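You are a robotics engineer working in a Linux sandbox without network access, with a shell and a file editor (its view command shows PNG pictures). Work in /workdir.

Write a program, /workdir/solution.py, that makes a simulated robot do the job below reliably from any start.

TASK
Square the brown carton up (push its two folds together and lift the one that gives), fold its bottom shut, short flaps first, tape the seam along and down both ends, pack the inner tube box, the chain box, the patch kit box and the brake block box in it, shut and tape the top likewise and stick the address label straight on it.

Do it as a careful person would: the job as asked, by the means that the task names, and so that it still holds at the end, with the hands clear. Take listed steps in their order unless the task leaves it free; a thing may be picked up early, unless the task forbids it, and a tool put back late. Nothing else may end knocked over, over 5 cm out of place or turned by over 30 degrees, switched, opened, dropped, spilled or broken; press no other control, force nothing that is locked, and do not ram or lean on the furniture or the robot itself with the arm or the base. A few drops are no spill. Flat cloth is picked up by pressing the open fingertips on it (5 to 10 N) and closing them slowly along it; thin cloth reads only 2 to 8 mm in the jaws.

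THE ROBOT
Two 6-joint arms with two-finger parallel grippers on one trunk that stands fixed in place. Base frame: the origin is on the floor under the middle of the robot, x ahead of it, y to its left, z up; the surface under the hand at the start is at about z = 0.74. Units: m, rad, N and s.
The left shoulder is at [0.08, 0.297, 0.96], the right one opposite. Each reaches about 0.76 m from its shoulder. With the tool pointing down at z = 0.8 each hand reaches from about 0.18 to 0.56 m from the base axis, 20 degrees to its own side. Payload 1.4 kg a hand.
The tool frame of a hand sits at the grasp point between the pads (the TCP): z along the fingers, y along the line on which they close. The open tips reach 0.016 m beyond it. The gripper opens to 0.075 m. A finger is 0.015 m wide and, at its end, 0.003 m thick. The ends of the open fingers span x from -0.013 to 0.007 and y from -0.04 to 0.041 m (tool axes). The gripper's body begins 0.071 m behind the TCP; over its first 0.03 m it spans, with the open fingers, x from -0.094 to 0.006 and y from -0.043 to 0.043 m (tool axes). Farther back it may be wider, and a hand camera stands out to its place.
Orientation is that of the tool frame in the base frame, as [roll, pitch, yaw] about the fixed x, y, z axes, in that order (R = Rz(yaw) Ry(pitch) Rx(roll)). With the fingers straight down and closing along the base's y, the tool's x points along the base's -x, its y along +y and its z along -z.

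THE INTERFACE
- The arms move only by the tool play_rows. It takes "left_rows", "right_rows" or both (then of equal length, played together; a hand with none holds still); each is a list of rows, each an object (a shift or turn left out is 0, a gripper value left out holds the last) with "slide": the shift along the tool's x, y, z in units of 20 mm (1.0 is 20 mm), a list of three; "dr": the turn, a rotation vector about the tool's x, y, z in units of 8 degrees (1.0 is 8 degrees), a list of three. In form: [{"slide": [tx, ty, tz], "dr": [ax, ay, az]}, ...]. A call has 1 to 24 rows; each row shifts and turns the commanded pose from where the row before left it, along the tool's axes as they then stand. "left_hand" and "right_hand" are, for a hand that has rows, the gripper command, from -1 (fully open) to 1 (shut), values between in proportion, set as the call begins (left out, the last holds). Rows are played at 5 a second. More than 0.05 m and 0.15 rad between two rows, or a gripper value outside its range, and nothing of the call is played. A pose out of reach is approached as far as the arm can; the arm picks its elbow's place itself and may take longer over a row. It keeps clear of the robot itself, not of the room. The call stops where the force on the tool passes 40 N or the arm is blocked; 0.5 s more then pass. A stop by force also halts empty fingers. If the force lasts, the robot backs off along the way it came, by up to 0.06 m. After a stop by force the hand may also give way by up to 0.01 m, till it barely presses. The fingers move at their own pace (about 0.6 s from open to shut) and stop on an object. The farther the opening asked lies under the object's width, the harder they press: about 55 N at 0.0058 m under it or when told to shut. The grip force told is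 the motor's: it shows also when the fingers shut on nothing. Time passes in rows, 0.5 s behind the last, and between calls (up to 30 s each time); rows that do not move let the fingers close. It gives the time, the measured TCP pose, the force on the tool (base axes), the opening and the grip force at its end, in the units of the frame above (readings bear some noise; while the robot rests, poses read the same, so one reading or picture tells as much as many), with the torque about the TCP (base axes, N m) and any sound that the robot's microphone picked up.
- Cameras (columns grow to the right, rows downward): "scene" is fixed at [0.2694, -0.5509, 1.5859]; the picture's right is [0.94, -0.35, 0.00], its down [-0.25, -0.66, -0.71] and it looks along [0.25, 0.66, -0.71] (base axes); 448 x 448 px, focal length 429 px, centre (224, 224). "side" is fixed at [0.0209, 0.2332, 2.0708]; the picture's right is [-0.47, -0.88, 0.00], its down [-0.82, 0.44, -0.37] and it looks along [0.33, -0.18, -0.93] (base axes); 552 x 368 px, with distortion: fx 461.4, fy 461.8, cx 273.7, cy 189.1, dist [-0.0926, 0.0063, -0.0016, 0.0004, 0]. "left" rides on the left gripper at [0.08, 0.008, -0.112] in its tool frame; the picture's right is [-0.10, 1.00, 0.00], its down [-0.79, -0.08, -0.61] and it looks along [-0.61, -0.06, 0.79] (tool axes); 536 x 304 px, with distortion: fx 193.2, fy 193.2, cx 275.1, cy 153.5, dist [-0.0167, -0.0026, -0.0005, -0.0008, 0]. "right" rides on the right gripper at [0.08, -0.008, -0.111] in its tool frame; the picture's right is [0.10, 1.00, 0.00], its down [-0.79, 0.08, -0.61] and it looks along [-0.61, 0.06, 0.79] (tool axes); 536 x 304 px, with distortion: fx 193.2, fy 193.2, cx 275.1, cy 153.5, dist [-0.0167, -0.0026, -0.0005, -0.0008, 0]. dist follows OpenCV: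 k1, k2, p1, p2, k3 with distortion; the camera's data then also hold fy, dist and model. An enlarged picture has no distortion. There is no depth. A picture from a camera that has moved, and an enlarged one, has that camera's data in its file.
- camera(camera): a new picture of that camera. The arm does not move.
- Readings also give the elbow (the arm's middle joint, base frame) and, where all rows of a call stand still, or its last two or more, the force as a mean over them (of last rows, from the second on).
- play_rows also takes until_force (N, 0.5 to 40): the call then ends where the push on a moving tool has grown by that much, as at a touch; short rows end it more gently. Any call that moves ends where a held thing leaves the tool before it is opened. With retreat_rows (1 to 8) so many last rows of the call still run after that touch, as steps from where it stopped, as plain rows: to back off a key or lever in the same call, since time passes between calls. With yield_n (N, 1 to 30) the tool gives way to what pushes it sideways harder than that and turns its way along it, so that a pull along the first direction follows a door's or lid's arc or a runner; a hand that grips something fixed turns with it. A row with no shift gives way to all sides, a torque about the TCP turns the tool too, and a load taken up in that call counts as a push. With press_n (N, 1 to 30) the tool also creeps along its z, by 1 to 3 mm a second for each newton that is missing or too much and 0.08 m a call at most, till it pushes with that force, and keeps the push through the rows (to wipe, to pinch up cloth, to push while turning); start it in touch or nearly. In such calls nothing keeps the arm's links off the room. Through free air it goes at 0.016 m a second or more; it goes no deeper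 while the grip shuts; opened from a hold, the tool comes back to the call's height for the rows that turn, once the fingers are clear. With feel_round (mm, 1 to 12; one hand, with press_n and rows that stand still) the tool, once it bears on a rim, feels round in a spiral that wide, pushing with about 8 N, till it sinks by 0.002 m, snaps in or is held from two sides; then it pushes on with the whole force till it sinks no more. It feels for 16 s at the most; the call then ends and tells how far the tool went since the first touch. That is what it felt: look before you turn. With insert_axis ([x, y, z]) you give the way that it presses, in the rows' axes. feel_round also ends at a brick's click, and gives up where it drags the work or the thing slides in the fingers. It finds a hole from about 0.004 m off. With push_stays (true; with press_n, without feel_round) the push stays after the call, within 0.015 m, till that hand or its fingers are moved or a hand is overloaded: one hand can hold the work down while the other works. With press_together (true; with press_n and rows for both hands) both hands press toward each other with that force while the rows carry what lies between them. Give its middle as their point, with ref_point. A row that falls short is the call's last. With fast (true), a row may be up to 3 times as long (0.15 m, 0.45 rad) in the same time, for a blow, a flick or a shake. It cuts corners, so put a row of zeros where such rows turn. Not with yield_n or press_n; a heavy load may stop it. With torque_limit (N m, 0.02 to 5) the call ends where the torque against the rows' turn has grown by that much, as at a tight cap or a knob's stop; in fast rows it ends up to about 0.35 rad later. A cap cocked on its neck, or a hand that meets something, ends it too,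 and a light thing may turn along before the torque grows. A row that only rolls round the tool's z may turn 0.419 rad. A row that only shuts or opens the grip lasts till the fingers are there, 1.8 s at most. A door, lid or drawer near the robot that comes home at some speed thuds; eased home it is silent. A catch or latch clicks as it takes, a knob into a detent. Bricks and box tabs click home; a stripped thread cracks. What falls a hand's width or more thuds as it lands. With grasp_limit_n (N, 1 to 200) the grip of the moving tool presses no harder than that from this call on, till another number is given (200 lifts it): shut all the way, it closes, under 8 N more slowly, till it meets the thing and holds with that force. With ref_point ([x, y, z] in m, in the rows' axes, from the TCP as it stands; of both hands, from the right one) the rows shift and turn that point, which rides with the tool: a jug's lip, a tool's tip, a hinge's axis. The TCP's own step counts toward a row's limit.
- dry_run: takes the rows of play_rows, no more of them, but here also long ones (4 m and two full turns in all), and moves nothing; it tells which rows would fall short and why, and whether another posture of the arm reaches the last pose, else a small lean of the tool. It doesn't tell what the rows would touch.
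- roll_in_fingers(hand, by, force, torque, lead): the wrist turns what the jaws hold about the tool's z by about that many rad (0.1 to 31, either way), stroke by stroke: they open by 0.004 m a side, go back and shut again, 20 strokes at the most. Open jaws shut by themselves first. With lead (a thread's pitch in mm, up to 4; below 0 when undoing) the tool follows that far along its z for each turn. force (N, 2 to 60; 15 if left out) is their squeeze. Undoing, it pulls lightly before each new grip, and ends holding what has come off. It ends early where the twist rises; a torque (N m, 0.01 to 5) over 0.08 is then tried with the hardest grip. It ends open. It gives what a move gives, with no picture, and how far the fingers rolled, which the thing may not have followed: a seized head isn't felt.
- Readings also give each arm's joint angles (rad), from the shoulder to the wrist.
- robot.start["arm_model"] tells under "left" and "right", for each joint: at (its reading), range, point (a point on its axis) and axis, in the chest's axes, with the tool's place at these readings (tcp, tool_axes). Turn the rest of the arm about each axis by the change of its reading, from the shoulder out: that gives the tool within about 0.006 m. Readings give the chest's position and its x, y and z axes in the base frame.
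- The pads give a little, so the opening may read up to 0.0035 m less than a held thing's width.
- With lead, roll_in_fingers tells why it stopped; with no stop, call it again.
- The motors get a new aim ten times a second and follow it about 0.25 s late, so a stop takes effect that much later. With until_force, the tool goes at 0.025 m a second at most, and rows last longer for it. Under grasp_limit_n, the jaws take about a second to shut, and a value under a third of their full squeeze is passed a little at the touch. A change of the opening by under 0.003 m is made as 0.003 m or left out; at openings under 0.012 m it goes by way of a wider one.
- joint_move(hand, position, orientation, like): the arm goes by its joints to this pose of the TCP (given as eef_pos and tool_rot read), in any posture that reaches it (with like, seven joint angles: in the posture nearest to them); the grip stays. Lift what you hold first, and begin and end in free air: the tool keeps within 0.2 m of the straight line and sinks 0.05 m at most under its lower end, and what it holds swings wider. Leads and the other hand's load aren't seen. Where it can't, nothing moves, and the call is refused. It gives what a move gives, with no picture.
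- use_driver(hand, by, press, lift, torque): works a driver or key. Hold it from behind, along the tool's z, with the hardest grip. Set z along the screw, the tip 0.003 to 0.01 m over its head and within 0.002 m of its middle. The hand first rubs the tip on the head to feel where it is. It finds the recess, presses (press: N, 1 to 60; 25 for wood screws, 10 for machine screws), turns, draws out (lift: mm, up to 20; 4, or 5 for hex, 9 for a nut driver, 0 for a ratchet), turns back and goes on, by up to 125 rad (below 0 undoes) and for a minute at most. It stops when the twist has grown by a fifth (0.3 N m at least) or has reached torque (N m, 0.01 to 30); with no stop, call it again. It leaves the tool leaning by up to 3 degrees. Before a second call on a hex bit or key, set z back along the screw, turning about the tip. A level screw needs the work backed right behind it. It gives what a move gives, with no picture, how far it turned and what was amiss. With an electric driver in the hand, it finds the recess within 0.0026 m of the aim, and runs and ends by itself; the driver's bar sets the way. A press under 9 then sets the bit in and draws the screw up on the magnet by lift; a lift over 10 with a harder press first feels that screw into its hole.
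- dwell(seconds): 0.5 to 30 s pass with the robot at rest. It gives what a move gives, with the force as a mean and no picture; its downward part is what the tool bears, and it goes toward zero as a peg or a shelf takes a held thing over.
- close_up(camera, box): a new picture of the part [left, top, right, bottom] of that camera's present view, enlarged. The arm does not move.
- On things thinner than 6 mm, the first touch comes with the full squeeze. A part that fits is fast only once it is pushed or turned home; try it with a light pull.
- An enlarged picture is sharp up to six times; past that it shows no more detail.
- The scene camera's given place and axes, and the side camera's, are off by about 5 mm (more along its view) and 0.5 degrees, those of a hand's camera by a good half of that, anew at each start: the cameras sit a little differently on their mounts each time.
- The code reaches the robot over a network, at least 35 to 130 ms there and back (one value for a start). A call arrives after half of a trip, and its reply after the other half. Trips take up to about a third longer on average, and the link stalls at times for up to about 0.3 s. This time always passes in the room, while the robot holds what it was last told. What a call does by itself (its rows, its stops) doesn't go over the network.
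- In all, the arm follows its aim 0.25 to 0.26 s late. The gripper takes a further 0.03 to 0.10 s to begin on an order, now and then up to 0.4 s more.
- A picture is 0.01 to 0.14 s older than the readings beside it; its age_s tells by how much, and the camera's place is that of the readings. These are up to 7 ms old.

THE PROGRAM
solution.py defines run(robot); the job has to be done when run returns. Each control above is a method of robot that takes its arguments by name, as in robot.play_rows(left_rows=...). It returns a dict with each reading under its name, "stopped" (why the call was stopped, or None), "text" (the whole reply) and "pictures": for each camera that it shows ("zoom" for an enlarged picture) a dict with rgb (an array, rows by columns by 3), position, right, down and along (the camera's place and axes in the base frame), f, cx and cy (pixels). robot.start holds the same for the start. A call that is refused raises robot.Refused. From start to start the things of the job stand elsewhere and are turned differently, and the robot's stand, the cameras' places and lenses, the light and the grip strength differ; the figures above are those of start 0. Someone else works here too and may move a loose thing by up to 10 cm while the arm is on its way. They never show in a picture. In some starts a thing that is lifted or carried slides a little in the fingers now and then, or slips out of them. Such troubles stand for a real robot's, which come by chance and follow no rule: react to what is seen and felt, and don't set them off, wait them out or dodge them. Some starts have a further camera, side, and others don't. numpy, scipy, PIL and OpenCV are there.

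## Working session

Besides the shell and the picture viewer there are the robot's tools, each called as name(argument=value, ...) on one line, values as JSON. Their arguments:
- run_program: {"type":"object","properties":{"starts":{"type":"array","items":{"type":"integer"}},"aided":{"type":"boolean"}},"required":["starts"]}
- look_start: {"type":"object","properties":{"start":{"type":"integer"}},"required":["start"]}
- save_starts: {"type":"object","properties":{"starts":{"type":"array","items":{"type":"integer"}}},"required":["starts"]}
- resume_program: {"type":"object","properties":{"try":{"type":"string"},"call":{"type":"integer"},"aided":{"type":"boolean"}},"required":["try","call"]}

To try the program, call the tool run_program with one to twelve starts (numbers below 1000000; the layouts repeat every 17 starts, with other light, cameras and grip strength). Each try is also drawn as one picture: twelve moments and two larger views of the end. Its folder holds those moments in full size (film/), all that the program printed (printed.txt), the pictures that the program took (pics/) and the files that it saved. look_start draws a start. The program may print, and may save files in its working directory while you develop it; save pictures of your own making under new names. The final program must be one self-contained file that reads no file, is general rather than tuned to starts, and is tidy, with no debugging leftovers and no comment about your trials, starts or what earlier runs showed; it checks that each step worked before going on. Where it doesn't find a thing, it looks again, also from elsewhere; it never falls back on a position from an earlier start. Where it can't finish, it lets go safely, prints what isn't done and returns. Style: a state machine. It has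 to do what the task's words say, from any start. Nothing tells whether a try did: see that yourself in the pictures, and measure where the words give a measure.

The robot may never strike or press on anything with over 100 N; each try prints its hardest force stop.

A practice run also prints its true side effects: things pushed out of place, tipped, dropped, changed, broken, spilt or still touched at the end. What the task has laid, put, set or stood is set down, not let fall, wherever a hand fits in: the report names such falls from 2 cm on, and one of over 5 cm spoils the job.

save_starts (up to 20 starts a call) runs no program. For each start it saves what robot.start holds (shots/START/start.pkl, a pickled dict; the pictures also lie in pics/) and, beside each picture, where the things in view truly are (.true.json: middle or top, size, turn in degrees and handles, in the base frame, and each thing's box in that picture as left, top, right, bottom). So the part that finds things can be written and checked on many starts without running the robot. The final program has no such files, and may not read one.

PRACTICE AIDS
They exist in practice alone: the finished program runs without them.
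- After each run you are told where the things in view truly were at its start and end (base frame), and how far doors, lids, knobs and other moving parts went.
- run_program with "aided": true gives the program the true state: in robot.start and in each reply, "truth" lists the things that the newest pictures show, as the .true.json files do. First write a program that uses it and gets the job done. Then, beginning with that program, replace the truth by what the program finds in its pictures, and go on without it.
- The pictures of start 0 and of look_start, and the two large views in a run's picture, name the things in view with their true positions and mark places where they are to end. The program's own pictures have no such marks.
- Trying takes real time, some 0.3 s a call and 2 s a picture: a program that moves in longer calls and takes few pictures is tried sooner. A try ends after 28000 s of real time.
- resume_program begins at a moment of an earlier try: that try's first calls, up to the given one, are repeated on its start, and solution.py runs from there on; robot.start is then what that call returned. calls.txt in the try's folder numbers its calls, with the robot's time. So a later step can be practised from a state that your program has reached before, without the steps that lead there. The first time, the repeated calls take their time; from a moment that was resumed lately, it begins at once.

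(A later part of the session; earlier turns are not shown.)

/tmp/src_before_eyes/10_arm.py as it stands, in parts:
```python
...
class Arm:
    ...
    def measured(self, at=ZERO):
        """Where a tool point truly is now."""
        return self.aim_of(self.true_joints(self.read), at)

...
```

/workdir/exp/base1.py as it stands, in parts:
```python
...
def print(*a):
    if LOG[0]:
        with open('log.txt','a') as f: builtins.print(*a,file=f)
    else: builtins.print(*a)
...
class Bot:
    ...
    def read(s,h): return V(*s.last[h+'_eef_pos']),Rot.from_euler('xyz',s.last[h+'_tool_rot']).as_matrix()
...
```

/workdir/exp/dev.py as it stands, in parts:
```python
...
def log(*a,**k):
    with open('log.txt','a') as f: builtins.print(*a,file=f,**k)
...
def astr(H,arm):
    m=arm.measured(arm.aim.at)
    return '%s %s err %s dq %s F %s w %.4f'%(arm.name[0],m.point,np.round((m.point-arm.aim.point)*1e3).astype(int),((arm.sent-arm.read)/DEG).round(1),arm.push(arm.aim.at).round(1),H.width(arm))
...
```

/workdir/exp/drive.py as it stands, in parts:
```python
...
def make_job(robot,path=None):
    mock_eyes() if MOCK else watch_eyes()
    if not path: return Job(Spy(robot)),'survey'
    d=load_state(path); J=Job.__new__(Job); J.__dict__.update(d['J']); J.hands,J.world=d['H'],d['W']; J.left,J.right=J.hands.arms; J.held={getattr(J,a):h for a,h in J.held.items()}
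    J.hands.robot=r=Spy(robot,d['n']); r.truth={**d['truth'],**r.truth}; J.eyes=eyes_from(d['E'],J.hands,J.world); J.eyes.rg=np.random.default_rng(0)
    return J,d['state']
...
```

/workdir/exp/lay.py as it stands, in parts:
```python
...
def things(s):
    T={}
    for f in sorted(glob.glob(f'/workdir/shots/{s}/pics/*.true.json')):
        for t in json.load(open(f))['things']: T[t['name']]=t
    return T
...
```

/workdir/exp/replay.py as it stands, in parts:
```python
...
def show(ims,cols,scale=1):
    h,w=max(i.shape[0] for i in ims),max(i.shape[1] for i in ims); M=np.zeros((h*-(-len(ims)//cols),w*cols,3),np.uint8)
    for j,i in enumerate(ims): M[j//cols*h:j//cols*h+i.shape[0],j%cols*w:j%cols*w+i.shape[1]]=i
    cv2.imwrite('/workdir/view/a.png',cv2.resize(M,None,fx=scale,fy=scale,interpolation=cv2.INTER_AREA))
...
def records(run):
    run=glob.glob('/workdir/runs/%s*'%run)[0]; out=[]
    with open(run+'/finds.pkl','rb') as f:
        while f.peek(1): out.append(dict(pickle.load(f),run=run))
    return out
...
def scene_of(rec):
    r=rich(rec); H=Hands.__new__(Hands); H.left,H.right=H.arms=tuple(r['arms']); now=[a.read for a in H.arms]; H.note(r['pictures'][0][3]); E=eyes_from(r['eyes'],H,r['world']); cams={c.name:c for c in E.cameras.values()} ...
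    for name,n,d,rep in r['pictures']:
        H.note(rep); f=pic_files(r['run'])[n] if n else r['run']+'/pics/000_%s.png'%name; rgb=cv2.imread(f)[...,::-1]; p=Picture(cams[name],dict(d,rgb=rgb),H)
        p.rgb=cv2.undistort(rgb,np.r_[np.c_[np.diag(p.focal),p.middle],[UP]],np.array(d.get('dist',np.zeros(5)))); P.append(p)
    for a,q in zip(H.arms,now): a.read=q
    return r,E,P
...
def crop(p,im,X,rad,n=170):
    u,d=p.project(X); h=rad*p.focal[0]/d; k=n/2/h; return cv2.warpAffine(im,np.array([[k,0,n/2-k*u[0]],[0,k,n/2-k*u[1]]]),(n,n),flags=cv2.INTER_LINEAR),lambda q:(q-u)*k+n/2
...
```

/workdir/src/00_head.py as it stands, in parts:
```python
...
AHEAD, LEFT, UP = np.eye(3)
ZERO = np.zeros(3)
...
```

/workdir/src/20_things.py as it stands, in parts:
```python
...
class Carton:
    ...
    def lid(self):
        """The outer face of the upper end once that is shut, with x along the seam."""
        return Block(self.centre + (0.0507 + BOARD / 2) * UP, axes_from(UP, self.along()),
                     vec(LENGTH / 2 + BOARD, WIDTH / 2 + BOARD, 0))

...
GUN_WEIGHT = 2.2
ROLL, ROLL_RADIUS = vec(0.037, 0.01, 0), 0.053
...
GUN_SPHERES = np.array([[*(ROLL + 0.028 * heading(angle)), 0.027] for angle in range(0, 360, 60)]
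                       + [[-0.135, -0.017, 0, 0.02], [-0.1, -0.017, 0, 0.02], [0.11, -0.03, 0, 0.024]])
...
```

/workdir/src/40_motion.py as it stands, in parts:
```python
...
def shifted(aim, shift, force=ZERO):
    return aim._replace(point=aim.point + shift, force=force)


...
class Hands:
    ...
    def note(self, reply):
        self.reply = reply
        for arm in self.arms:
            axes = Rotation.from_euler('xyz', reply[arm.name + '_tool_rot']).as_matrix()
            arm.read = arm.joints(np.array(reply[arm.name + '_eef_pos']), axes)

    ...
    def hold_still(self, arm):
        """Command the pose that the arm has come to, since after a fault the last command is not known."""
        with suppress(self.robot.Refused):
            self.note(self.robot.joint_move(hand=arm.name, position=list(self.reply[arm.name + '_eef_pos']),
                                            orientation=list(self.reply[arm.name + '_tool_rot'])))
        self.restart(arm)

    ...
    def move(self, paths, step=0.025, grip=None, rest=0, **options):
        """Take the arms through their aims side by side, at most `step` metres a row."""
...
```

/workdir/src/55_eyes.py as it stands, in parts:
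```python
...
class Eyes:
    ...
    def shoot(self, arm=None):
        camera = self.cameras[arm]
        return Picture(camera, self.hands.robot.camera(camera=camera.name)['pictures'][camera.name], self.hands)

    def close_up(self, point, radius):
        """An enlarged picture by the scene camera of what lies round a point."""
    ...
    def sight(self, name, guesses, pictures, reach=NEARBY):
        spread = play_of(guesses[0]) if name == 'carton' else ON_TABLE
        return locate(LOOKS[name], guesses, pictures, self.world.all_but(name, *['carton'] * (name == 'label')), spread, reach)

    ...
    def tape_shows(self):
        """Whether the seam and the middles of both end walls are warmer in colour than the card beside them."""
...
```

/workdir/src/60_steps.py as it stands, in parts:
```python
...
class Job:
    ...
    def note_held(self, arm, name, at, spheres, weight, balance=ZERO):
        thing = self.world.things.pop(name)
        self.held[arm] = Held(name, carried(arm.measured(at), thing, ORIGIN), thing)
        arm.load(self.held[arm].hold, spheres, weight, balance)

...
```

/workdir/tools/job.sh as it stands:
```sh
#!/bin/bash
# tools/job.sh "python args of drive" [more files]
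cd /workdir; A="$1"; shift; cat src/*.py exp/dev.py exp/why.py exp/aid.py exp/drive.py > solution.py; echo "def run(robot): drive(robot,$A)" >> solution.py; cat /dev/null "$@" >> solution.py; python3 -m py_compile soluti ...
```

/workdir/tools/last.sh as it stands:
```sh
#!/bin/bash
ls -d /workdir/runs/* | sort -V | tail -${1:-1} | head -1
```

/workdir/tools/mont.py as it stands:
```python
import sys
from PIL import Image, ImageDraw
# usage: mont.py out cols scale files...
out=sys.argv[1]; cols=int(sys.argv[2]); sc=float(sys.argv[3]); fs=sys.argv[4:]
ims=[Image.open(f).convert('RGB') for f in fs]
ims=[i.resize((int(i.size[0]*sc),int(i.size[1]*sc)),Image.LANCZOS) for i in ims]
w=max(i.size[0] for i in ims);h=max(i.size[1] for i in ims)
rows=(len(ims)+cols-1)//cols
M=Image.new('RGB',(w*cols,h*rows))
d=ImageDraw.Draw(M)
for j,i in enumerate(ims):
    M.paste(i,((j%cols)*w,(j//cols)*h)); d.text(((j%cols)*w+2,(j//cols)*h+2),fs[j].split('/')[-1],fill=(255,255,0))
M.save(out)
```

resume_program(try="094_start100", call=402, aided=true)

```text
start 100: the program ran to its end; ended at 695 s after 2 calls; force stops 0; side effects: spares carton back bottom is still touched; spares carton front bottom is still touched; spares gun is still touched; picture: runs/097_start100/film.png
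truly, at the start (base frame, m): brown carton middle [0.5, -0.09, 0.742], turned -90.0 degrees; inner tube box middle [0.452, 0.116, 0.761], turned 168.0 degrees; brown carton inside top [0.455, -0.09, 0.823], turned -90.0 degrees; chain box middle [0.586, 0.09, 0.755], turned 106.0 degrees; patch kit box middle [0.56, 0.218, 0.752], turned -93.0 degrees; brake block box middle [0.494, 0.295, 0.755], turned 16.0 degrees; address label middle [0.675, 0.14, 0.815], turned -90.0 degrees; brown carton left bottom flap middle [0.413, -0.06, 0.748], turned to 0.0 degrees (shut 90.0, open 0.0); brown carton front bottom flap middle [0.409, -0.09, 0.742], turned to 0.0 degrees (shut 90.0, open 0.0); brown carton back bottom flap middle [0.409, -0.25, 0.751], turned to 0.0 degrees (shut 90.0, open 0.0); brown carton left wall middle [0.5, -0.06, 0.748], turned to 2.0 degrees (shut 90.0, open 0.0); brown carton right bottom flap middle [0.413, -0.28, 0.745], turned to -0.0 degrees (shut 90.0, open 0.0); brown carton back wall middle [0.5, -0.25, 0.751], turned to 178.0 degrees (shut 90.0, open 0.0); brown carton right wall middle [0.5, -0.28, 0.745], turned to 2.0 degrees (shut 90.0, open 0.0); brown carton left top flap middle [0.587, -0.06, 0.748], turned to 0.0 degrees (shut 90.0, open 0.0); brown carton front top flap middle [0.591, -0.09, 0.742], turned to 0.0 degrees (shut 90.0, open 0.0)
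truly, at the end (base frame, m): brown carton middle [0.326, -0.082, 0.871], turned -93.0 degrees; inner tube box middle [0.512, 0.214, 0.761], turned 159.0 degrees; brown carton inside top [0.408, -0.086, 0.916], turned -93.0 degrees; chain box middle [0.599, 0.146, 0.755], turned 142.0 degrees; patch kit box middle [0.578, 0.253, 0.752], turned -111.0 degrees; brake block box middle [0.494, 0.295, 0.755], turned 16.0 degrees; address label middle [0.675, 0.14, 0.815], turned -90.0 degrees; brown carton left bottom flap middle [0.411, -0.016, 0.918], turned to 90.0 degrees (shut 90.0, open 0.0); brown carton left wall middle [0.413, 0.025, 0.871], turned to 89.4 degrees (shut 90.0, open 0.0); brown carton front bottom flap middle [0.367, -0.084, 0.922], turned to 90.3 degrees (shut 90.0, open 0.0); red tape gun middle [0.388, -0.214, 1.041], turned -113.0 degrees; brown carton back bottom flap middle [0.449, -0.09, 0.922], turned to 90.3 degrees (shut 90.0, open 0.0); brown carton back wall middle [0.489, -0.091, 0.871], turned to 90.6 degrees (shut 90.0, open 0.0); brown carton right bottom flap middle [0.405, -0.158, 0.918], turned to 90.0 degrees (shut 90.0, open 0.0); brown carton front top flap middle [0.325, -0.082, 0.78], turned to -1.0 degrees (shut 90.0, open 0.0); brown carton back top flap middle [0.488, -0.091, 0.78], turned to 2.3 degrees (shut 90.0, open 0.0)
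truly, parts that move: brown carton left bottom flap turns from 90 (shut) to 0 (open) degrees: 0 at the start, 0 to 90 on the way, 90 at the end; brown carton front bottom flap turns from 90 (shut) to 0 (open) degrees: 0 at the start, 0 to 90.3 on the way, 90.3 at the end; brown carton back bottom flap turns from 90 (shut) to 0 (open) degrees: 0 at the start, 0 to 90.3 on the way, 90.3 at the end; brown carton left wall turns from 90 (shut) to 0 (open) degrees: 2 at the start, 2 to 89.4 on the way, 89.4 at the end; brown carton right bottom flap turns from 90 (shut) to 0 (open) degrees: -0 at the start, -0 to 90 on the way, 90 at the end; brown carton back wall turns from 90 (shut) to 0 (open) degrees: 178 at the start, 90.6 to 178 on the way, 90.6 at the end; brown carton right wall turns from 90 (shut) to 0 (open) degrees: 2 at the start, 2 to 89.4 on the way, 89.4 at the end; brown carton left top flap turns from 90 (shut) to 0 (open) degrees: 0 at the start, 0 to 0 on the way, 0 at the end
```

```bash
cd /workdir; R=$(tools/last.sh); cut -c1-500 $R/log.txt; python3 tools/mont.py view/a.png 2 1 $(ls $R/pics/*zoom.png | tail -2)
```

```text
0.408 -0.087 0.871 u87 z-1.00 th89 T0=-11 B0=90 T1=2 B1=90 T2=-3 B2=90 B3=90 [-128.   14.  117.] {'name': 'red tape gun', 'centre': [0.388, -0.214, 1.041], 'size': [0.307, 0.125, 0.058], 'yaw': -113.0, 'tilt': 84, 'foot_top_z': [0.874, 1.209], 'handles': [[0.402, -0.167, 1.123]]}
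```

View /workdir/view/a.png

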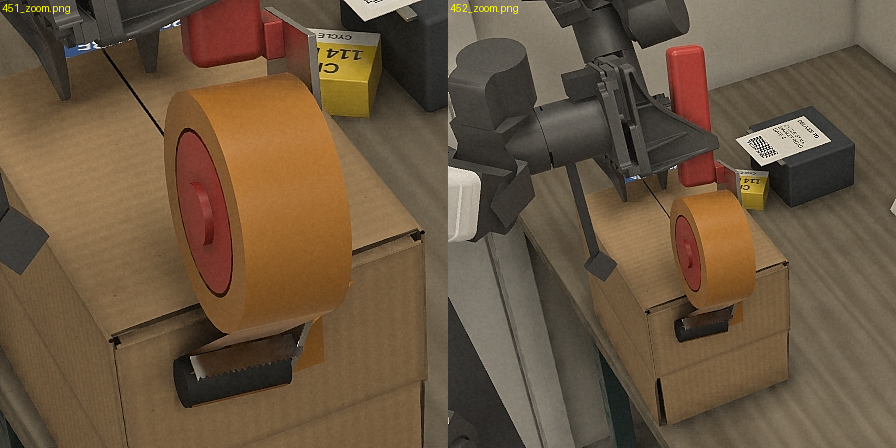

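```bash
cd /workdir; awk '/=== #2[0-9][0-9] tape/,/TROUBLE/' runs/094_start103/log.txt | cut -c1-230; echo ...; grep -n "held gun\|left the tool\|take_gun gun\|put_down gun" runs/094_start103/log.txt runs/094_start101/log.txt | cut -c10-230
```

```text
=== #270 tape t=521 cpu=115 
#277 take_gun gun [ 0.387 -0.502  0.769] 26 | off 4 slr 0.58/0.04 1s -3 -2 +0 yaw+0.1 
   #280 stopped in row 6 (right hand): the held thing left the tool; the commanded pose is now the measured one []
TROUBLE a move was cut short: stopped in row 6 (right hand): the held thing left the tool; the commanded pose is now the measured one #282 ['tape:2142', 'move:1152']
...
start103/log.txt:6:#55 take_gun gun [ 0.442 -0.428  0.769] 22 | off 2 sr 2.19/0.16 0s -4 -2 +0 yaw+0.3 
start103/log.txt:7:#64 held gun slid [-0.  0. -0.] [ 0.  -0.4 -0.7] -3 -2 +1 yaw-0.7 tilt+0.2 | -2 -3 +1 yaw-1.3 tilt+0.4 |
start103/log.txt:8:#72 put_down gun [ 0.384 -0.499  0.769] 26 | off 6 sr 1.83/0.13 0s -7 +0 +0 yaw+0.1 
start103/log.txt:50:#277 take_gun gun [ 0.387 -0.502  0.769] 26 | off 4 slr 0.58/0.04 1s -3 -2 +0 yaw+0.1 
start103/log.txt:51:   #280 stopped in row 6 (right hand): the held thing left the tool; the commanded pose is now the measured one []
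start103/log.txt:52:TROUBLE a move was cut short: stopped in row 6 (right hand): the held thing left the tool; the commanded pose is now the measured one #282 ['tape:2142', 'move:1152']
start103/log.txt:63:#308 take_gun gun [ 0.377 -0.524  0.769] 25 | off 6 sr 1.94/0.12 0s -5 +0 +0 yaw+0.7 
start103/log.txt:64:#314 held gun slid [-1.  0. -1.] [ 0.  -1.4 -0.7] -6 -0 +2 yaw+0.3 tilt+0.3 | -6 -2 -1 yaw-0.3 tilt+1.3 |
start103/log.txt:65:#321 put_down gun [ 0.382 -0.501  0.769] 26 | off 6 sr 1.85/0.11 0s -7 -0 +0 yaw-0.2 
start103/log.txt:77:#391 take_gun gun [ 0.387 -0.503  0.769] 26 | off 5 slr 0.55/0.03 0s -3 -2 +0 yaw+0.1 
start103/log.txt:79:#404 held gun slid [-5. -1. -3.] [-0.1 -0.5 -0. ] -4 -1 +2 yaw-24.2 tilt-4.8 | -1 -1 -2 yaw-27.0 tilt-5.3 |
start103/log.txt:88:#428 held gun slid [ 2. -1. -2.] [-0.1  1.   0. ] -3 -1 +6 yaw-0.3 tilt-7.0 | -4 -3 +4 yaw-0.3 tilt-6.1 |
start103/log.txt:89:#438 put_down gun [ 0.391 -0.505  0.769] 27 | off 6 sr 0.36/0.04 0s -4 -1 +0 yaw-0.5 
start103/log.txt:102:#495 take_gun gun [ 0.392 -0.506  0.769] 27 | off 17 slr 0.59/0.04 1s -3 -2 +0 yaw+0.4 
start103/log.txt:103:#500 take_gun gun [ 0.392 -0.506  0.769] 27 | off 1 slr 0.62/0.03 0s -3 -2 +0 yaw+0.1 
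start103/log.txt:105:#516 held gun slid [-3. -0. -2.] [-0.1 -2.2 -0. ] -1 -4 +1 yaw-6.2 tilt-0.8 | -1 -5 -2 yaw-17.4 tilt-2.9 |
start103/log.txt:114:#547 held gun slid [ 3. -3. -2.] [-0.1 -0.4 -1.9] -2 +4 +2 yaw+0.2 tilt-2.1 | -2 -2 +1 yaw-1.6 tilt-2.6 |
start103/log.txt:115:#557 put_down gun [ 0.397 -0.511  0.769] 27 | off 7 sr 0.40/0.04 0s -3 -2 +0 yaw+0.4 
start103/log.txt:131:#610 take_gun gun [ 0.397 -0.511  0.769] 28 | off 5 slr 0.76/0.04 0s -3 -3 +0 yaw+0.8 
start103/log.txt:132:   #614 stopped in row 10 (right hand): the held thing left the tool; the commanded pose is now the measured one []
start103/log.txt:133:TROUBLE a move was cut short: stopped in row 10 (right hand): the held thing left the tool; the commanded pose is now the measured one #616 ['tape:2143', 'approach:1814', 'travel:1212', 'move:1152']
start101/log.txt:4:#55 take_gun gun [ 0.506 -0.377  0.769] 16 | off 1 slr 3.60/0.15 1s -3 -2 +0 yaw+0.2 
start101/log.txt:5:#64 held gun slid [-1. -0. -1.] [-0.1  1.4  0.7] -1 -1 +0 yaw-0.5 tilt+0.4 | -3 -1 +1 yaw+0.1 tilt+1.4 |
start101/log.txt:6:#71 put_down gun [ 0.497 -0.493  0.769] 34 | off 7 sr 1.90/0.06 0s -2 -0 +0 yaw+0.1 
start101/log.txt:31:#227 take_gun gun [ 0.498 -0.494  0.769] 35 | off 2 slr 0.76/0.03 1s -2 -0 +0 yaw+0.8 
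start101/log.txt:33:#242 held gun slid [ 1. -2. -2.] [-0.2  1.2 -0.6] -0 -4 +0 yaw-3.4 tilt-0.7 | +3 -1 +1 yaw+3.5 tilt+0.5 |
start101/log.txt:42:#272 held gun slid [ 2. -0. -0.] [-0.  -0.1  0.2] -0 -1 -2 yaw-0.3 tilt+0.8 | -2 -2 -2 yaw-0.1 tilt+0.8 |
start101/log.txt:43:#282 put_down gun [ 0.497 -0.494  0.769] 35 | off 2 sr 0.83/0.03 0s -1 +0 +0 yaw+1.2 
start101/log.txt:59:#335 take_gun gun [ 0.496 -0.494  0.769] 36 | off 1 slr 0.88/0.04 1s -2 +0 +0 yaw+2.2 
start101/log.txt:61:#351 held gun slid [ 1. -2. -1.] [-0.1 -0.4 -0.9] +1 -4 +0 yaw-4.5 tilt-0.5 | +1 -0 +1 yaw-6.6 tilt-0.9 |
start101/log.txt:70:#370 held gun slid [ 1. -1. -1.] [-0.1  0.3 -0.2] -2 -1 +1 yaw-0.1 tilt+1.1 | -2 -3 +0 yaw-0.3 tilt+1.0 |
start101/log.txt:71:#380 put_down gun [ 0.498 -0.489  0.769] 39 | off 10 sr 1.11/0.03 0s -1 +0 +0 yaw+0.6 
start101/log.txt:84:#438 take_gun gun [ 0.498 -0.489  0.769] 39 | off 6 slr 0.88/0.04 1s -2 -0 +0 yaw+1.3 
start101/log.txt:86:#454 held gun slid [-1. -1.  1.] [-0.1  0.2 -0.5] -18 -1 +0 yaw-56.3 tilt-14.9 | -18 +0 -1 yaw-55.4 tilt-14.8 |
start101/log.txt:92:#468 held gun slid [ 1. -1. -1.] [-0.3 -3.2 -2. ] -2 -0 +18 yaw-0.6 tilt-14.5 | +0 -3 +20 yaw-2.6 tilt-11.3 |
start101/log.txt:93:#478 put_down gun [ 0.499 -0.487  0.769] 42 | off 8 sr 0.71/0.02 0s -2 -0 +0 yaw+1.5 
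start101/log.txt:103:#517 take_gun gun [ 0.5   -0.487  0.769] 42 | off 2 slr 1.04/0.03 0s -2 -0 +0 yaw+1.2 
start101/log.txt:105:#531 held gun slid [ 0.  0. -3.] [-0.   3.3  0.1] -6 +1 -2 yaw-23.7 tilt-4.5 | +0 +1 -1 yaw-7.2 tilt-1.2 |
start101/log.txt:114:#559 held gun slid [ 2. -1. -0.] [-0.2  0.1 -0.3] -1 +1 +0 yaw-0.8 tilt-0.7 | -2 -2 +0 yaw-1.1 tilt-0.8 |
start101/log.txt:115:#569 put_down gun [ 0.501 -0.487  0.769] 44 | off 4 sr 1.18/0.04 0s -2 -1 +0 yaw+1.7 
start101/log.txt:174:#901 take_gun gun [ 0.501 -0.487  0.769] 44 | off 1 slr 1.38/0.18 0s -2 -0 +0 yaw+1.9 
start101/log.txt:175:   #907 stopped in row 6 (right hand): the held thing left the tool; the commanded pose is now the measured one []
start101/log.txt:176:TROUBLE a move was cut short: stopped in row 6 (right hand): the held thing left the tool; the commanded pose is now the measured one #909 ['tape:2142', 'move:1152']
start101/log.txt:190:#983 take_gun gun [ 0.502 -0.486  0.769] 44 | off 3 slr 1.38/0.15 0s -2 +0 +0 yaw+2.3 
start101/log.txt:192:#996 held gun slid [-0. -1. -2.] [-0.1 -0.6 -0.5] -1 +0 +2 yaw-3.8 tilt-1.0 | +1 +1 +1 yaw-7.0 tilt-1.6 |
```

```bash
cd /workdir; cat > exp/e53.py <<'EOF'
def run(robot):
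    J,st=make_job(robot,'/workdir/runs/094_start103/state270.pkl'); hands=J.hands; hands.note(robot.start); world=J.world; right=J.right; r=hands.robot
    def look(tag):
        J.eyes.close_up(right.measured().point,.16); J.eyes.shoot(right); g=r.now.get('red tape gun'); log(tag,g and (g['centre'],g['yaw'],g['tilt']),astr(hands,right),hands.reply['right_finger_force'])
    hands.hold_still(right); look('gripped'); J.note_held(right, 'gun', ZERO, GUN_SPHERES, GUN_WEIGHT, ROLL); log(J.held[right].hold)
    try:
        for i in range(8):
            hands.move({right:shifted(right.aim,.012*UP)},step=.015); look('up %d'%i)
    except Trouble as e: log(e); look('end')
EOF
tools/job.sh None exp/e53.py
```

```text
(no output)
```

resume_program(try="094_start103", call=279, aided=true)

```text
start 103: the program ran to its end; ended at 546 s after 23 calls; force stops 0; side effects: spares carton back bottom is still touched; spares carton front bottom is still touched; picture: runs/098_start103/film.png
truly, at the start (base frame, m): brown carton middle [0.352, -0.032, 0.742], turned -91.0 degrees; inner tube box middle [0.38, 0.218, 0.761], turned 26.0 degrees; brown carton inside top [0.307, -0.031, 0.823], turned -91.0 degrees; chain box middle [0.356, 0.404, 0.755], turned 135.0 degrees; patch kit box middle [0.491, 0.152, 0.752], turned -108.0 degrees; brake block box middle [0.466, 0.344, 0.755], turned -97.0 degrees; address label middle [0.599, 0.276, 0.815], turned -95.0 degrees; brown carton left bottom flap middle [0.265, 0.0, 0.748], turned to 0.0 degrees (shut 90.0, open 0.0); brown carton front bottom flap middle [0.26, -0.03, 0.742], turned to 0.0 degrees (shut 90.0, open 0.0); brown carton left wall middle [0.352, -0.002, 0.748], turned to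 2.0 degrees (shut 90.0, open 0.0); brown carton back bottom flap middle [0.257, -0.19, 0.751], turned to 0.0 degrees (shut 90.0, open 0.0); brown carton left top flap middle [0.44, -0.004, 0.748], turned to 0.0 degrees (shut 90.0, open 0.0); brown carton back wall middle [0.348, -0.192, 0.751], turned to 178.0 degrees (shut 90.0, open 0.0); brown carton front top flap middle [0.443, -0.034, 0.742], turned to 0.0 degrees (shut 90.0, open 0.0); brown carton right bottom flap middle [0.26, -0.22, 0.745], turned to -0.0 degrees (shut 90.0, open 0.0); brown carton right wall middle [0.348, -0.222, 0.745], turned to 2.0 degrees (shut 90.0, open 0.0)
truly, at the end (base frame, m): brown carton middle [0.331, -0.078, 0.871], turned -94.0 degrees; inner tube box middle [0.38, 0.218, 0.761], turned 26.0 degrees; brown carton inside top [0.413, -0.084, 0.916], turned -94.0 degrees; chain box middle [0.356, 0.404, 0.755], turned 135.0 degrees; patch kit box middle [0.491, 0.152, 0.752], turned -108.0 degrees; brake block box middle [0.466, 0.344, 0.755], turned -97.0 degrees; address label middle [0.599, 0.276, 0.815], turned -95.0 degrees; brown carton left bottom flap middle [0.417, -0.015, 0.918], turned to 89.6 degrees (shut 90.0, open 0.0); brown carton front bottom flap middle [0.372, -0.081, 0.924], turned to 87.1 degrees (shut 90.0, open 0.0); brown carton left wall middle [0.421, 0.025, 0.871], turned to 88.4 degrees (shut 90.0, open 0.0); red tape gun middle [0.391, -0.519, 0.769], turned 27.0 degrees; brown carton back bottom flap middle [0.453, -0.092, 0.922], turned to 89.0 degrees (shut 90.0, open 0.0); brown carton back wall middle [0.494, -0.095, 0.871], turned to 91.6 degrees (shut 90.0, open 0.0); brown carton left top flap middle [0.421, 0.025, 0.784], turned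 to 0.1 degrees (shut 90.0, open 0.0); brown carton front top flap middle [0.328, -0.078, 0.78], turned to -3.9 degrees (shut 90.0, open 0.0); brown carton right wall middle [0.404, -0.198, 0.871], turned to 88.4 degrees (shut 90.0, open 0.0)
truly, parts that move: brown carton left bottom flap turns from 90 (shut) to 0 (open) degrees: 0 at the start, 0 to 115.9 on the way, 89.6 at the end; brown carton front bottom flap turns from 90 (shut) to 0 (open) degrees: 0 at the start, -18.7 to 90.3 on the way, 87.1 at the end; brown carton left wall turns from 90 (shut) to 0 (open) degrees: 2 at the start, 2 to 135 on the way, 88.4 at the end; brown carton back bottom flap turns from 90 (shut) to 0 (open) degrees: 0 at the start, -14.2 to 90.3 on the way, 89 at the end; brown carton left top flap turns from 90 (shut) to 0 (open) degrees: 0 at the start, 0 to 0.2 on the way, 0.1 at the end; brown carton back wall turns from 90 (shut) to 0 (open) degrees: 178 at the start, 45 to 178 on the way, 91.6 at the end; brown carton front top flap turns from 90 (shut) to 0 (open) degrees: 0 at the start, -5.1 to 4 on the way, -3.9 at the end; brown carton right bottom flap turns from 90 (shut) to 0 (open) degrees: -0 at the start, -0 to 114.3 on the way, 89.7 at the end
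```

```bash
cd /workdir; R=$(tools/last.sh); cut -c1-300 $R/log.txt; python3 tools/mont.py view/a.png 4 .6 $(ls $R/pics/*zoom.png | tail -8) $(ls $R/pics/*right.png | tail -4)
```

```text
gripped ([0.395, -0.503, 0.769], 27.0, 0) r [ 0.341 -0.545  0.766] err [0 0 0] dq [0. 0. 0. 0. 0. 0.] F [0. 0. 0.] w 0.0218 51.1
Aim(point=array([-0.061, -0.021, -0.003]), axes=array([[ 0.979,  0.014, -0.204],
       [ 0.011, -1.   , -0.014],
       [-0.204,  0.012, -0.979]]), at=array([0., 0., 0.]), force=array([0., 0., 0.]))
up 0 ([0.393, -0.501, 0.778], 27.0, 1) r [ 0.34  -0.542  0.777] err [-1  2 -1] dq [ 0.  -0.6 -0.6  0.7  1.8 -0.2] F [-0.1  0.5  4.9] w 0.0218 51.3
up 1 ([0.393, -0.501, 0.791], 27.0, 1) r [ 0.34  -0.543  0.79 ] err [-1  2  0] dq [ 0.  -0.4 -0.7  0.7  1.8 -0.3] F [-0.   0.6  3.9] w 0.0218 51.4
up 2 ([0.392, -0.5, 0.804], 27.0, 1) r [ 0.339 -0.542  0.802] err [-2  3  0] dq [ 0.  -0.1 -0.9  0.5  1.8 -0.3] F [0.1 0.4 3. ] w 0.0218 51.3
up 3 ([0.392, -0.5, 0.815], 27.0, 1) r [ 0.339 -0.542  0.814] err [-2  3 -1] dq [ 0.1 -0.3 -0.9  0.7  1.8 -0.4] F [0.  0.6 4.1] w 0.0218 51.3
up 4 ([0.39, -0.518, 0.77], 28.0, 1) r [ 0.345 -0.543  0.828] err [3 2 2] dq [ 0.  -0.2 -0.3  0.9  0.7  0. ] F [-0.9 -0.   1. ] w 0.0201 0.0
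   #289 stopped in row 1 (right hand): the held thing left the tool; the commanded pose is now the measured one []
a move was cut short: stopped in row 1 (right hand): the held thing left the tool; the commanded pose is now the measured one
end ([0.391, -0.519, 0.769], 27.0, 0) r [ 0.344 -0.541  0.829] err [0 0 0] dq [0. 0. 0. 0. 0. 0.] F [-0.8 -0.8 -2.4] w 0.0000 37.3
```

View /workdir/view/a.png

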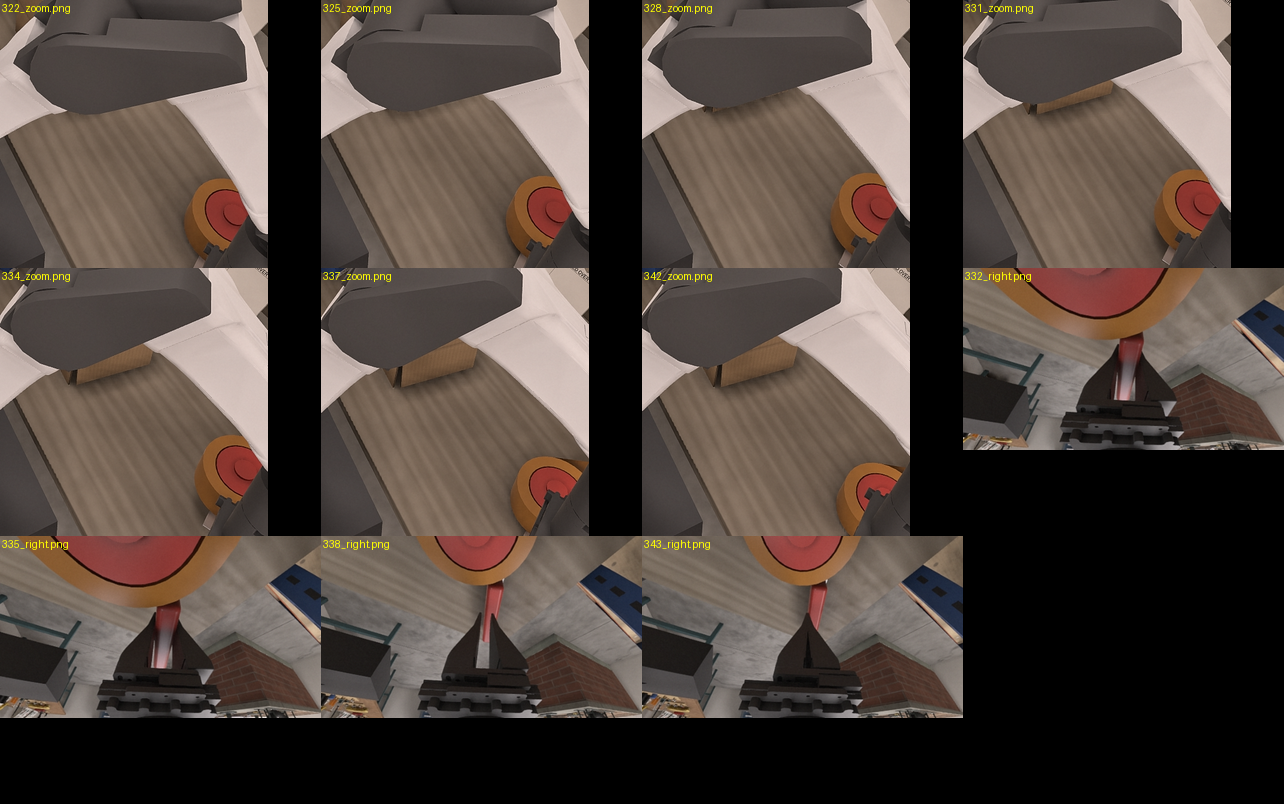

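```bash
cd /workdir
sed -n 28,47p runs/094_start101/log.txt | cut -c1-200; sed -n 131,150p runs/094_start103/log.txt | cut -c1-200; cat /tmp/t8.py; cat exp/replay.py
```

```text
=== #203 hold_seam t=387 cpu=88 
#218 hold_seam carton 0.403 -0.086 0.871 u87 z-1.00 th89 B0=90 B1=90 B2=90 B3=90 | off 8 slr 3.66/0.08 1s +1 +4 -1 yaw+0.2 th-0 T0-8 T2-4 <<<<8
=== #218 tape t=408 cpu=89 
#227 take_gun gun [ 0.498 -0.494  0.769] 35 | off 2 slr 0.76/0.03 1s -2 -0 +0 yaw+0.8 
#239 tape carton 0.403 -0.086 0.871 u87 z-1.00 th89 B0=90 B1=90 T2=-4 B2=90 T3=-3 B3=90 | off 1 sl 3.45/0.08 1s +1 +4 -1 yaw+0.4 th-1 T0-9 <<<<9
#242 held gun slid [ 1. -2. -2.] [-0.2  1.2 -0.6] -0 -4 +0 yaw-3.4 tilt-0.7 | +3 -1 +1 yaw+3.5 tilt+0.5 |
   #247 None ['heard: rip, rip, rip']
   #248 None ['heard: rip']
#253 tape carton 0.402 -0.086 0.871 u87 z-1.00 th89 T0=-9 B0=90 B1=90 B2=90 T3=-3 B3=90 | off 2 sl 2.82/0.03 0s +2 +3 -1 yaw-0.0 th-0  
   #254 None ['heard: rip, rip, rip']
   #255 None ['heard: rip, rip']
#262 tape carton 0.400 -0.086 0.871 u87 z-1.00 th89 T0=-9 B0=90 T1=2 B1=90 B2=90 B3=90 | off 2 sl 4.50/0.05 0s +2 +2 -1 yaw-0.1 th-0  
   #264 None ['heard: rip, rip']
   #267 None ['heard: snap']
#272 held gun slid [ 2. -0. -0.] [-0.  -0.1  0.2] -0 -1 -2 yaw-0.3 tilt+0.8 | -2 -2 -2 yaw-0.1 tilt+0.8 |
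#282 put_down gun [ 0.497 -0.494  0.769] 35 | off 2 sr 0.83/0.03 0s -1 +0 +0 yaw+1.2 
=== #282 check_tape t=526 cpu=97 
#290 check_tape carton 0.399 -0.086 0.871 u87 z-1.00 th89 B0=90 T1=3 B1=90 B2=90 B3=90 | off 2 slr 7.02/0.15 2s +2 +2 -1 yaw-0.4 th-0 T0-4 T3-4 
TROUBLE the tape is not on all the way #293 ['check_tape:2167']
l [0.391 0.213 0.975] err [-1  0 -1] dq [ 0.   0.4  0.3 -1.4 -0.3  1. ] F [-1.3  1.   1.4] w 0.0000
#610 take_gun gun [ 0.397 -0.511  0.769] 28 | off 5 slr 0.76/0.04 0s -3 -3 +0 yaw+0.8 
   #614 stopped in row 10 (right hand): the held thing left the tool; the commanded pose is now the measured one []
TROUBLE a move was cut short: stopped in row 10 (right hand): the held thing left the tool; the commanded pose is now the measured one #616 ['tape:2143', 'approach:1814', 'travel:1212', 'move:1152']
l [ 0.409 -0.     0.939] err [0 0 0] dq [ 0. -0.  0. -0.  0.  0.] F [ 0.  -0.  -0.1] w 0.0462
r [ 0.422 -0.492  0.88 ] err [0 0 0] dq [0. 0. 0. 0. 0. 0.] F [-0.3 -1.  -2.2] w 0.0000
=== end #616
exec(open('/workdir/exp/replay.py').read().replace("exec(''.join(open(f).read()","exec(''.join(open(f).read().replace('return np.max(gains, 0).min() > 0.12','return np.round(gains,2)')",1))
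for rec in records('092'):
    if rec['n'] in (329,724,260):
        r,E,P=scene_of(rec); E.world.things['carton']=E.sight('carton',r['guesses'],P).thing; E.glance=lambda *a:P; print(E.tape_shows())
import sys,time,pickle,glob,json,os
exec(''.join(open(f).read() for f in sorted(glob.glob('/workdir/src/*.py'))+['/workdir/exp/dev.py']))
def draw(p,blocks,reach=None,creased=True,rgb=None,k=1):
    im=np.uint8(np.dstack([np.clip(p.image*60+128,0,255)]*3)) if rgb is None else rgb[...,::-1].copy(); im=cv2.resize(im,None,fx=k,fy=k)
    pts=edges_of(blocks)[0]; u,d=p.project(pts); ok=p.shows(u,d)&(d<p.depths(u,blocks)+.002)
    cv=cv2.resize(np.uint8(p.arms.reshape(int(np.ceil(p.size[0]/4)),-1).T<2),im.shape[1::-1],interpolation=0); im[...,0]=np.where(cv,150,im[...,0])
    for a in u[ok]: cv2.circle(im,tuple(np.int32((a+.5)*k)),1,(0,0,255),-1)
    if reach:
        for a in p.match(blocks,reach,creased).pixels: cv2.circle(im,tuple(np.int32((a+.5)*k)),0,(0,255,0),-1)
    return im
def show(ims,cols,scale=1):
    h,w=max(i.shape[0] for i in ims),max(i.shape[1] for i in ims); M=np.zeros((h*-(-len(ims)//cols),w*cols,3),np.uint8)
    for j,i in enumerate(ims): M[j//cols*h:j//cols*h+i.shape[0],j%cols*w:j%cols*w+i.shape[1]]=i
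    cv2.imwrite('/workdir/view/a.png',cv2.resize(M,None,fx=scale,fy=scale,interpolation=cv2.INTER_AREA))
class Rb: pass
def load_survey(path):
    R,T,T0=pickle.load(open(path,'rb')); r=Rb(); r.start={**R[0][2],'pictures':{n:d for n,d,_ in R[:3]}}; H=Hands(r); W=World(); E=Eyes(H,W); cams={c.name:c for c in E.cameras.values()}; P=[]
    for n,d,rep in R: H.note(rep); P.append(Picture(cams[n],d,H)); P[-1].rgb=cv2.undistort(d['rgb'],np.r_[np.c_[np.diag(P[-1].focal),P[-1].middle],[UP]],np.array(d.get('dist',np.zeros(5))))
    E.learn_tints(P); return E,P,T
exec(open('/workdir/exp/aid.py').read())
def records(run):
    run=glob.glob('/workdir/runs/%s*'%run)[0]; out=[]
    with open(run+'/finds.pkl','rb') as f:
        while f.peek(1): out.append(dict(pickle.load(f),run=run))
    return out
@lru_cache(None)
def pic_files(run):
    F=sorted((f for f in glob.glob(run+'/pics/*.png') if '/000_' not in f),key=lambda f:int(os.path.basename(f).split('_')[0])); N=[int(l.split()[0]) for l in open(run+'/calls.txt') if 'camera' in l or 'close_up' in l]
    return dict(zip(N[::-1],F[::-1]))
def scene_of(rec):
    r=rich(rec); H=Hands.__new__(Hands); H.left,H.right=H.arms=tuple(r['arms']); now=[a.read for a in H.arms]; H.note(r['pictures'][0][3]); E=eyes_from(r['eyes'],H,r['world']); cams={c.name:c for c in E.cameras.values()}; P=[]
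    for name,n,d,rep in r['pictures']:
        H.note(rep); f=pic_files(r['run'])[n] if n else r['run']+'/pics/000_%s.png'%name; rgb=cv2.imread(f)[...,::-1]; p=Picture(cams[name],dict(d,rgb=rgb),H)
        p.rgb=cv2.undistort(rgb,np.r_[np.c_[np.diag(p.focal),p.middle],[UP]],np.array(d.get('dist',np.zeros(5)))); P.append(p)
    for a,q in zip(H.arms,now): a.read=q
    return r,E,P
PAINT=np.uint8([(90,150,200),(60,80,100),(170,170,170),(255,255,255),(0,0,0),(255,80,0),(0,200,0),(0,255,255),(0,0,255),(200,0,200),(0,128,255)])
def crop(p,im,X,rad,n=170):
    u,d=p.project(X); h=rad*p.focal[0]/d; k=n/2/h; return cv2.warpAffine(im,np.array([[k,0,n/2-k*u[0]],[0,k,n/2-k*u[1]]]),(n,n),flags=cv2.INTER_LINEAR),lambda q:(q-u)*k+n/2
def detail(p,X,rad,models,n=170):
    a,f=crop(p,p.rgb[...,::-1].copy(),X,rad,n); b,_=crop(p,PAINT[p.shares.argmax(0)],X,rad,n)
    for B,c in zip(models,((0,0,255),(0,255,0))):
        u,d=p.project(edges_of(B)[0])
        for q in f(u[p.shows(u,d)&(d<p.depths(u,B)+.002)]): cv2.circle(a,tuple(np.int32(q+.5)),int(n>250),c,-1)
    return a,b
```

```bash
cd /workdir; cat > /tmp/t8.py <<'EOF'
exec(open('/workdir/exp/replay.py').read().replace("exec(''.join(open(f).read()","exec(''.join(open(f).read().replace('return np.max(gains, 0).min() > 0.12','return np.round(gains,2)')",1))
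A=[]
for run in sys.argv[1:]:
  for rec in records(run):
    if rec.get('who')=='check_tape':
        r,E,P=scene_of(rec); c=E.world.things['carton']=E.sight('carton',r['guesses'],P).thing; E.glance=lambda *a:P; print(run,r['n'],*E.tape_shows())
        A+=[crop(p,p.rgb[...,::-1].copy(),c.lid().centre,.17,200)[0] for p in (P+P[:1]*2)[:3]]
show(A,6)
EOF
OMP_NUM_THREADS=1 python3 /tmp/t8.py 092 094_start101 094_start103
```

```text
094_start101 290 [ 0.56 -1.    0.54  0.59 -1.  ] [ 0.07 -0.18 -0.17 -1.    0.27] [ 0.46 -1.   -1.    0.59 -1.  ]
094_start101 577 [ 0.55  0.55  0.53  0.56 -1.  ] [-1.   -1.    0.31 -1.    0.29] [ 0.52 -1.   -1.    0.58 -1.  ]
094_start103 565 [ 0.57 -1.   -1.    0.62 -1.  ] [-0.4  -0.41 -0.42 -1.   -1.  ] [ 0.48 -1.   -1.    0.65 -1.  ]
```

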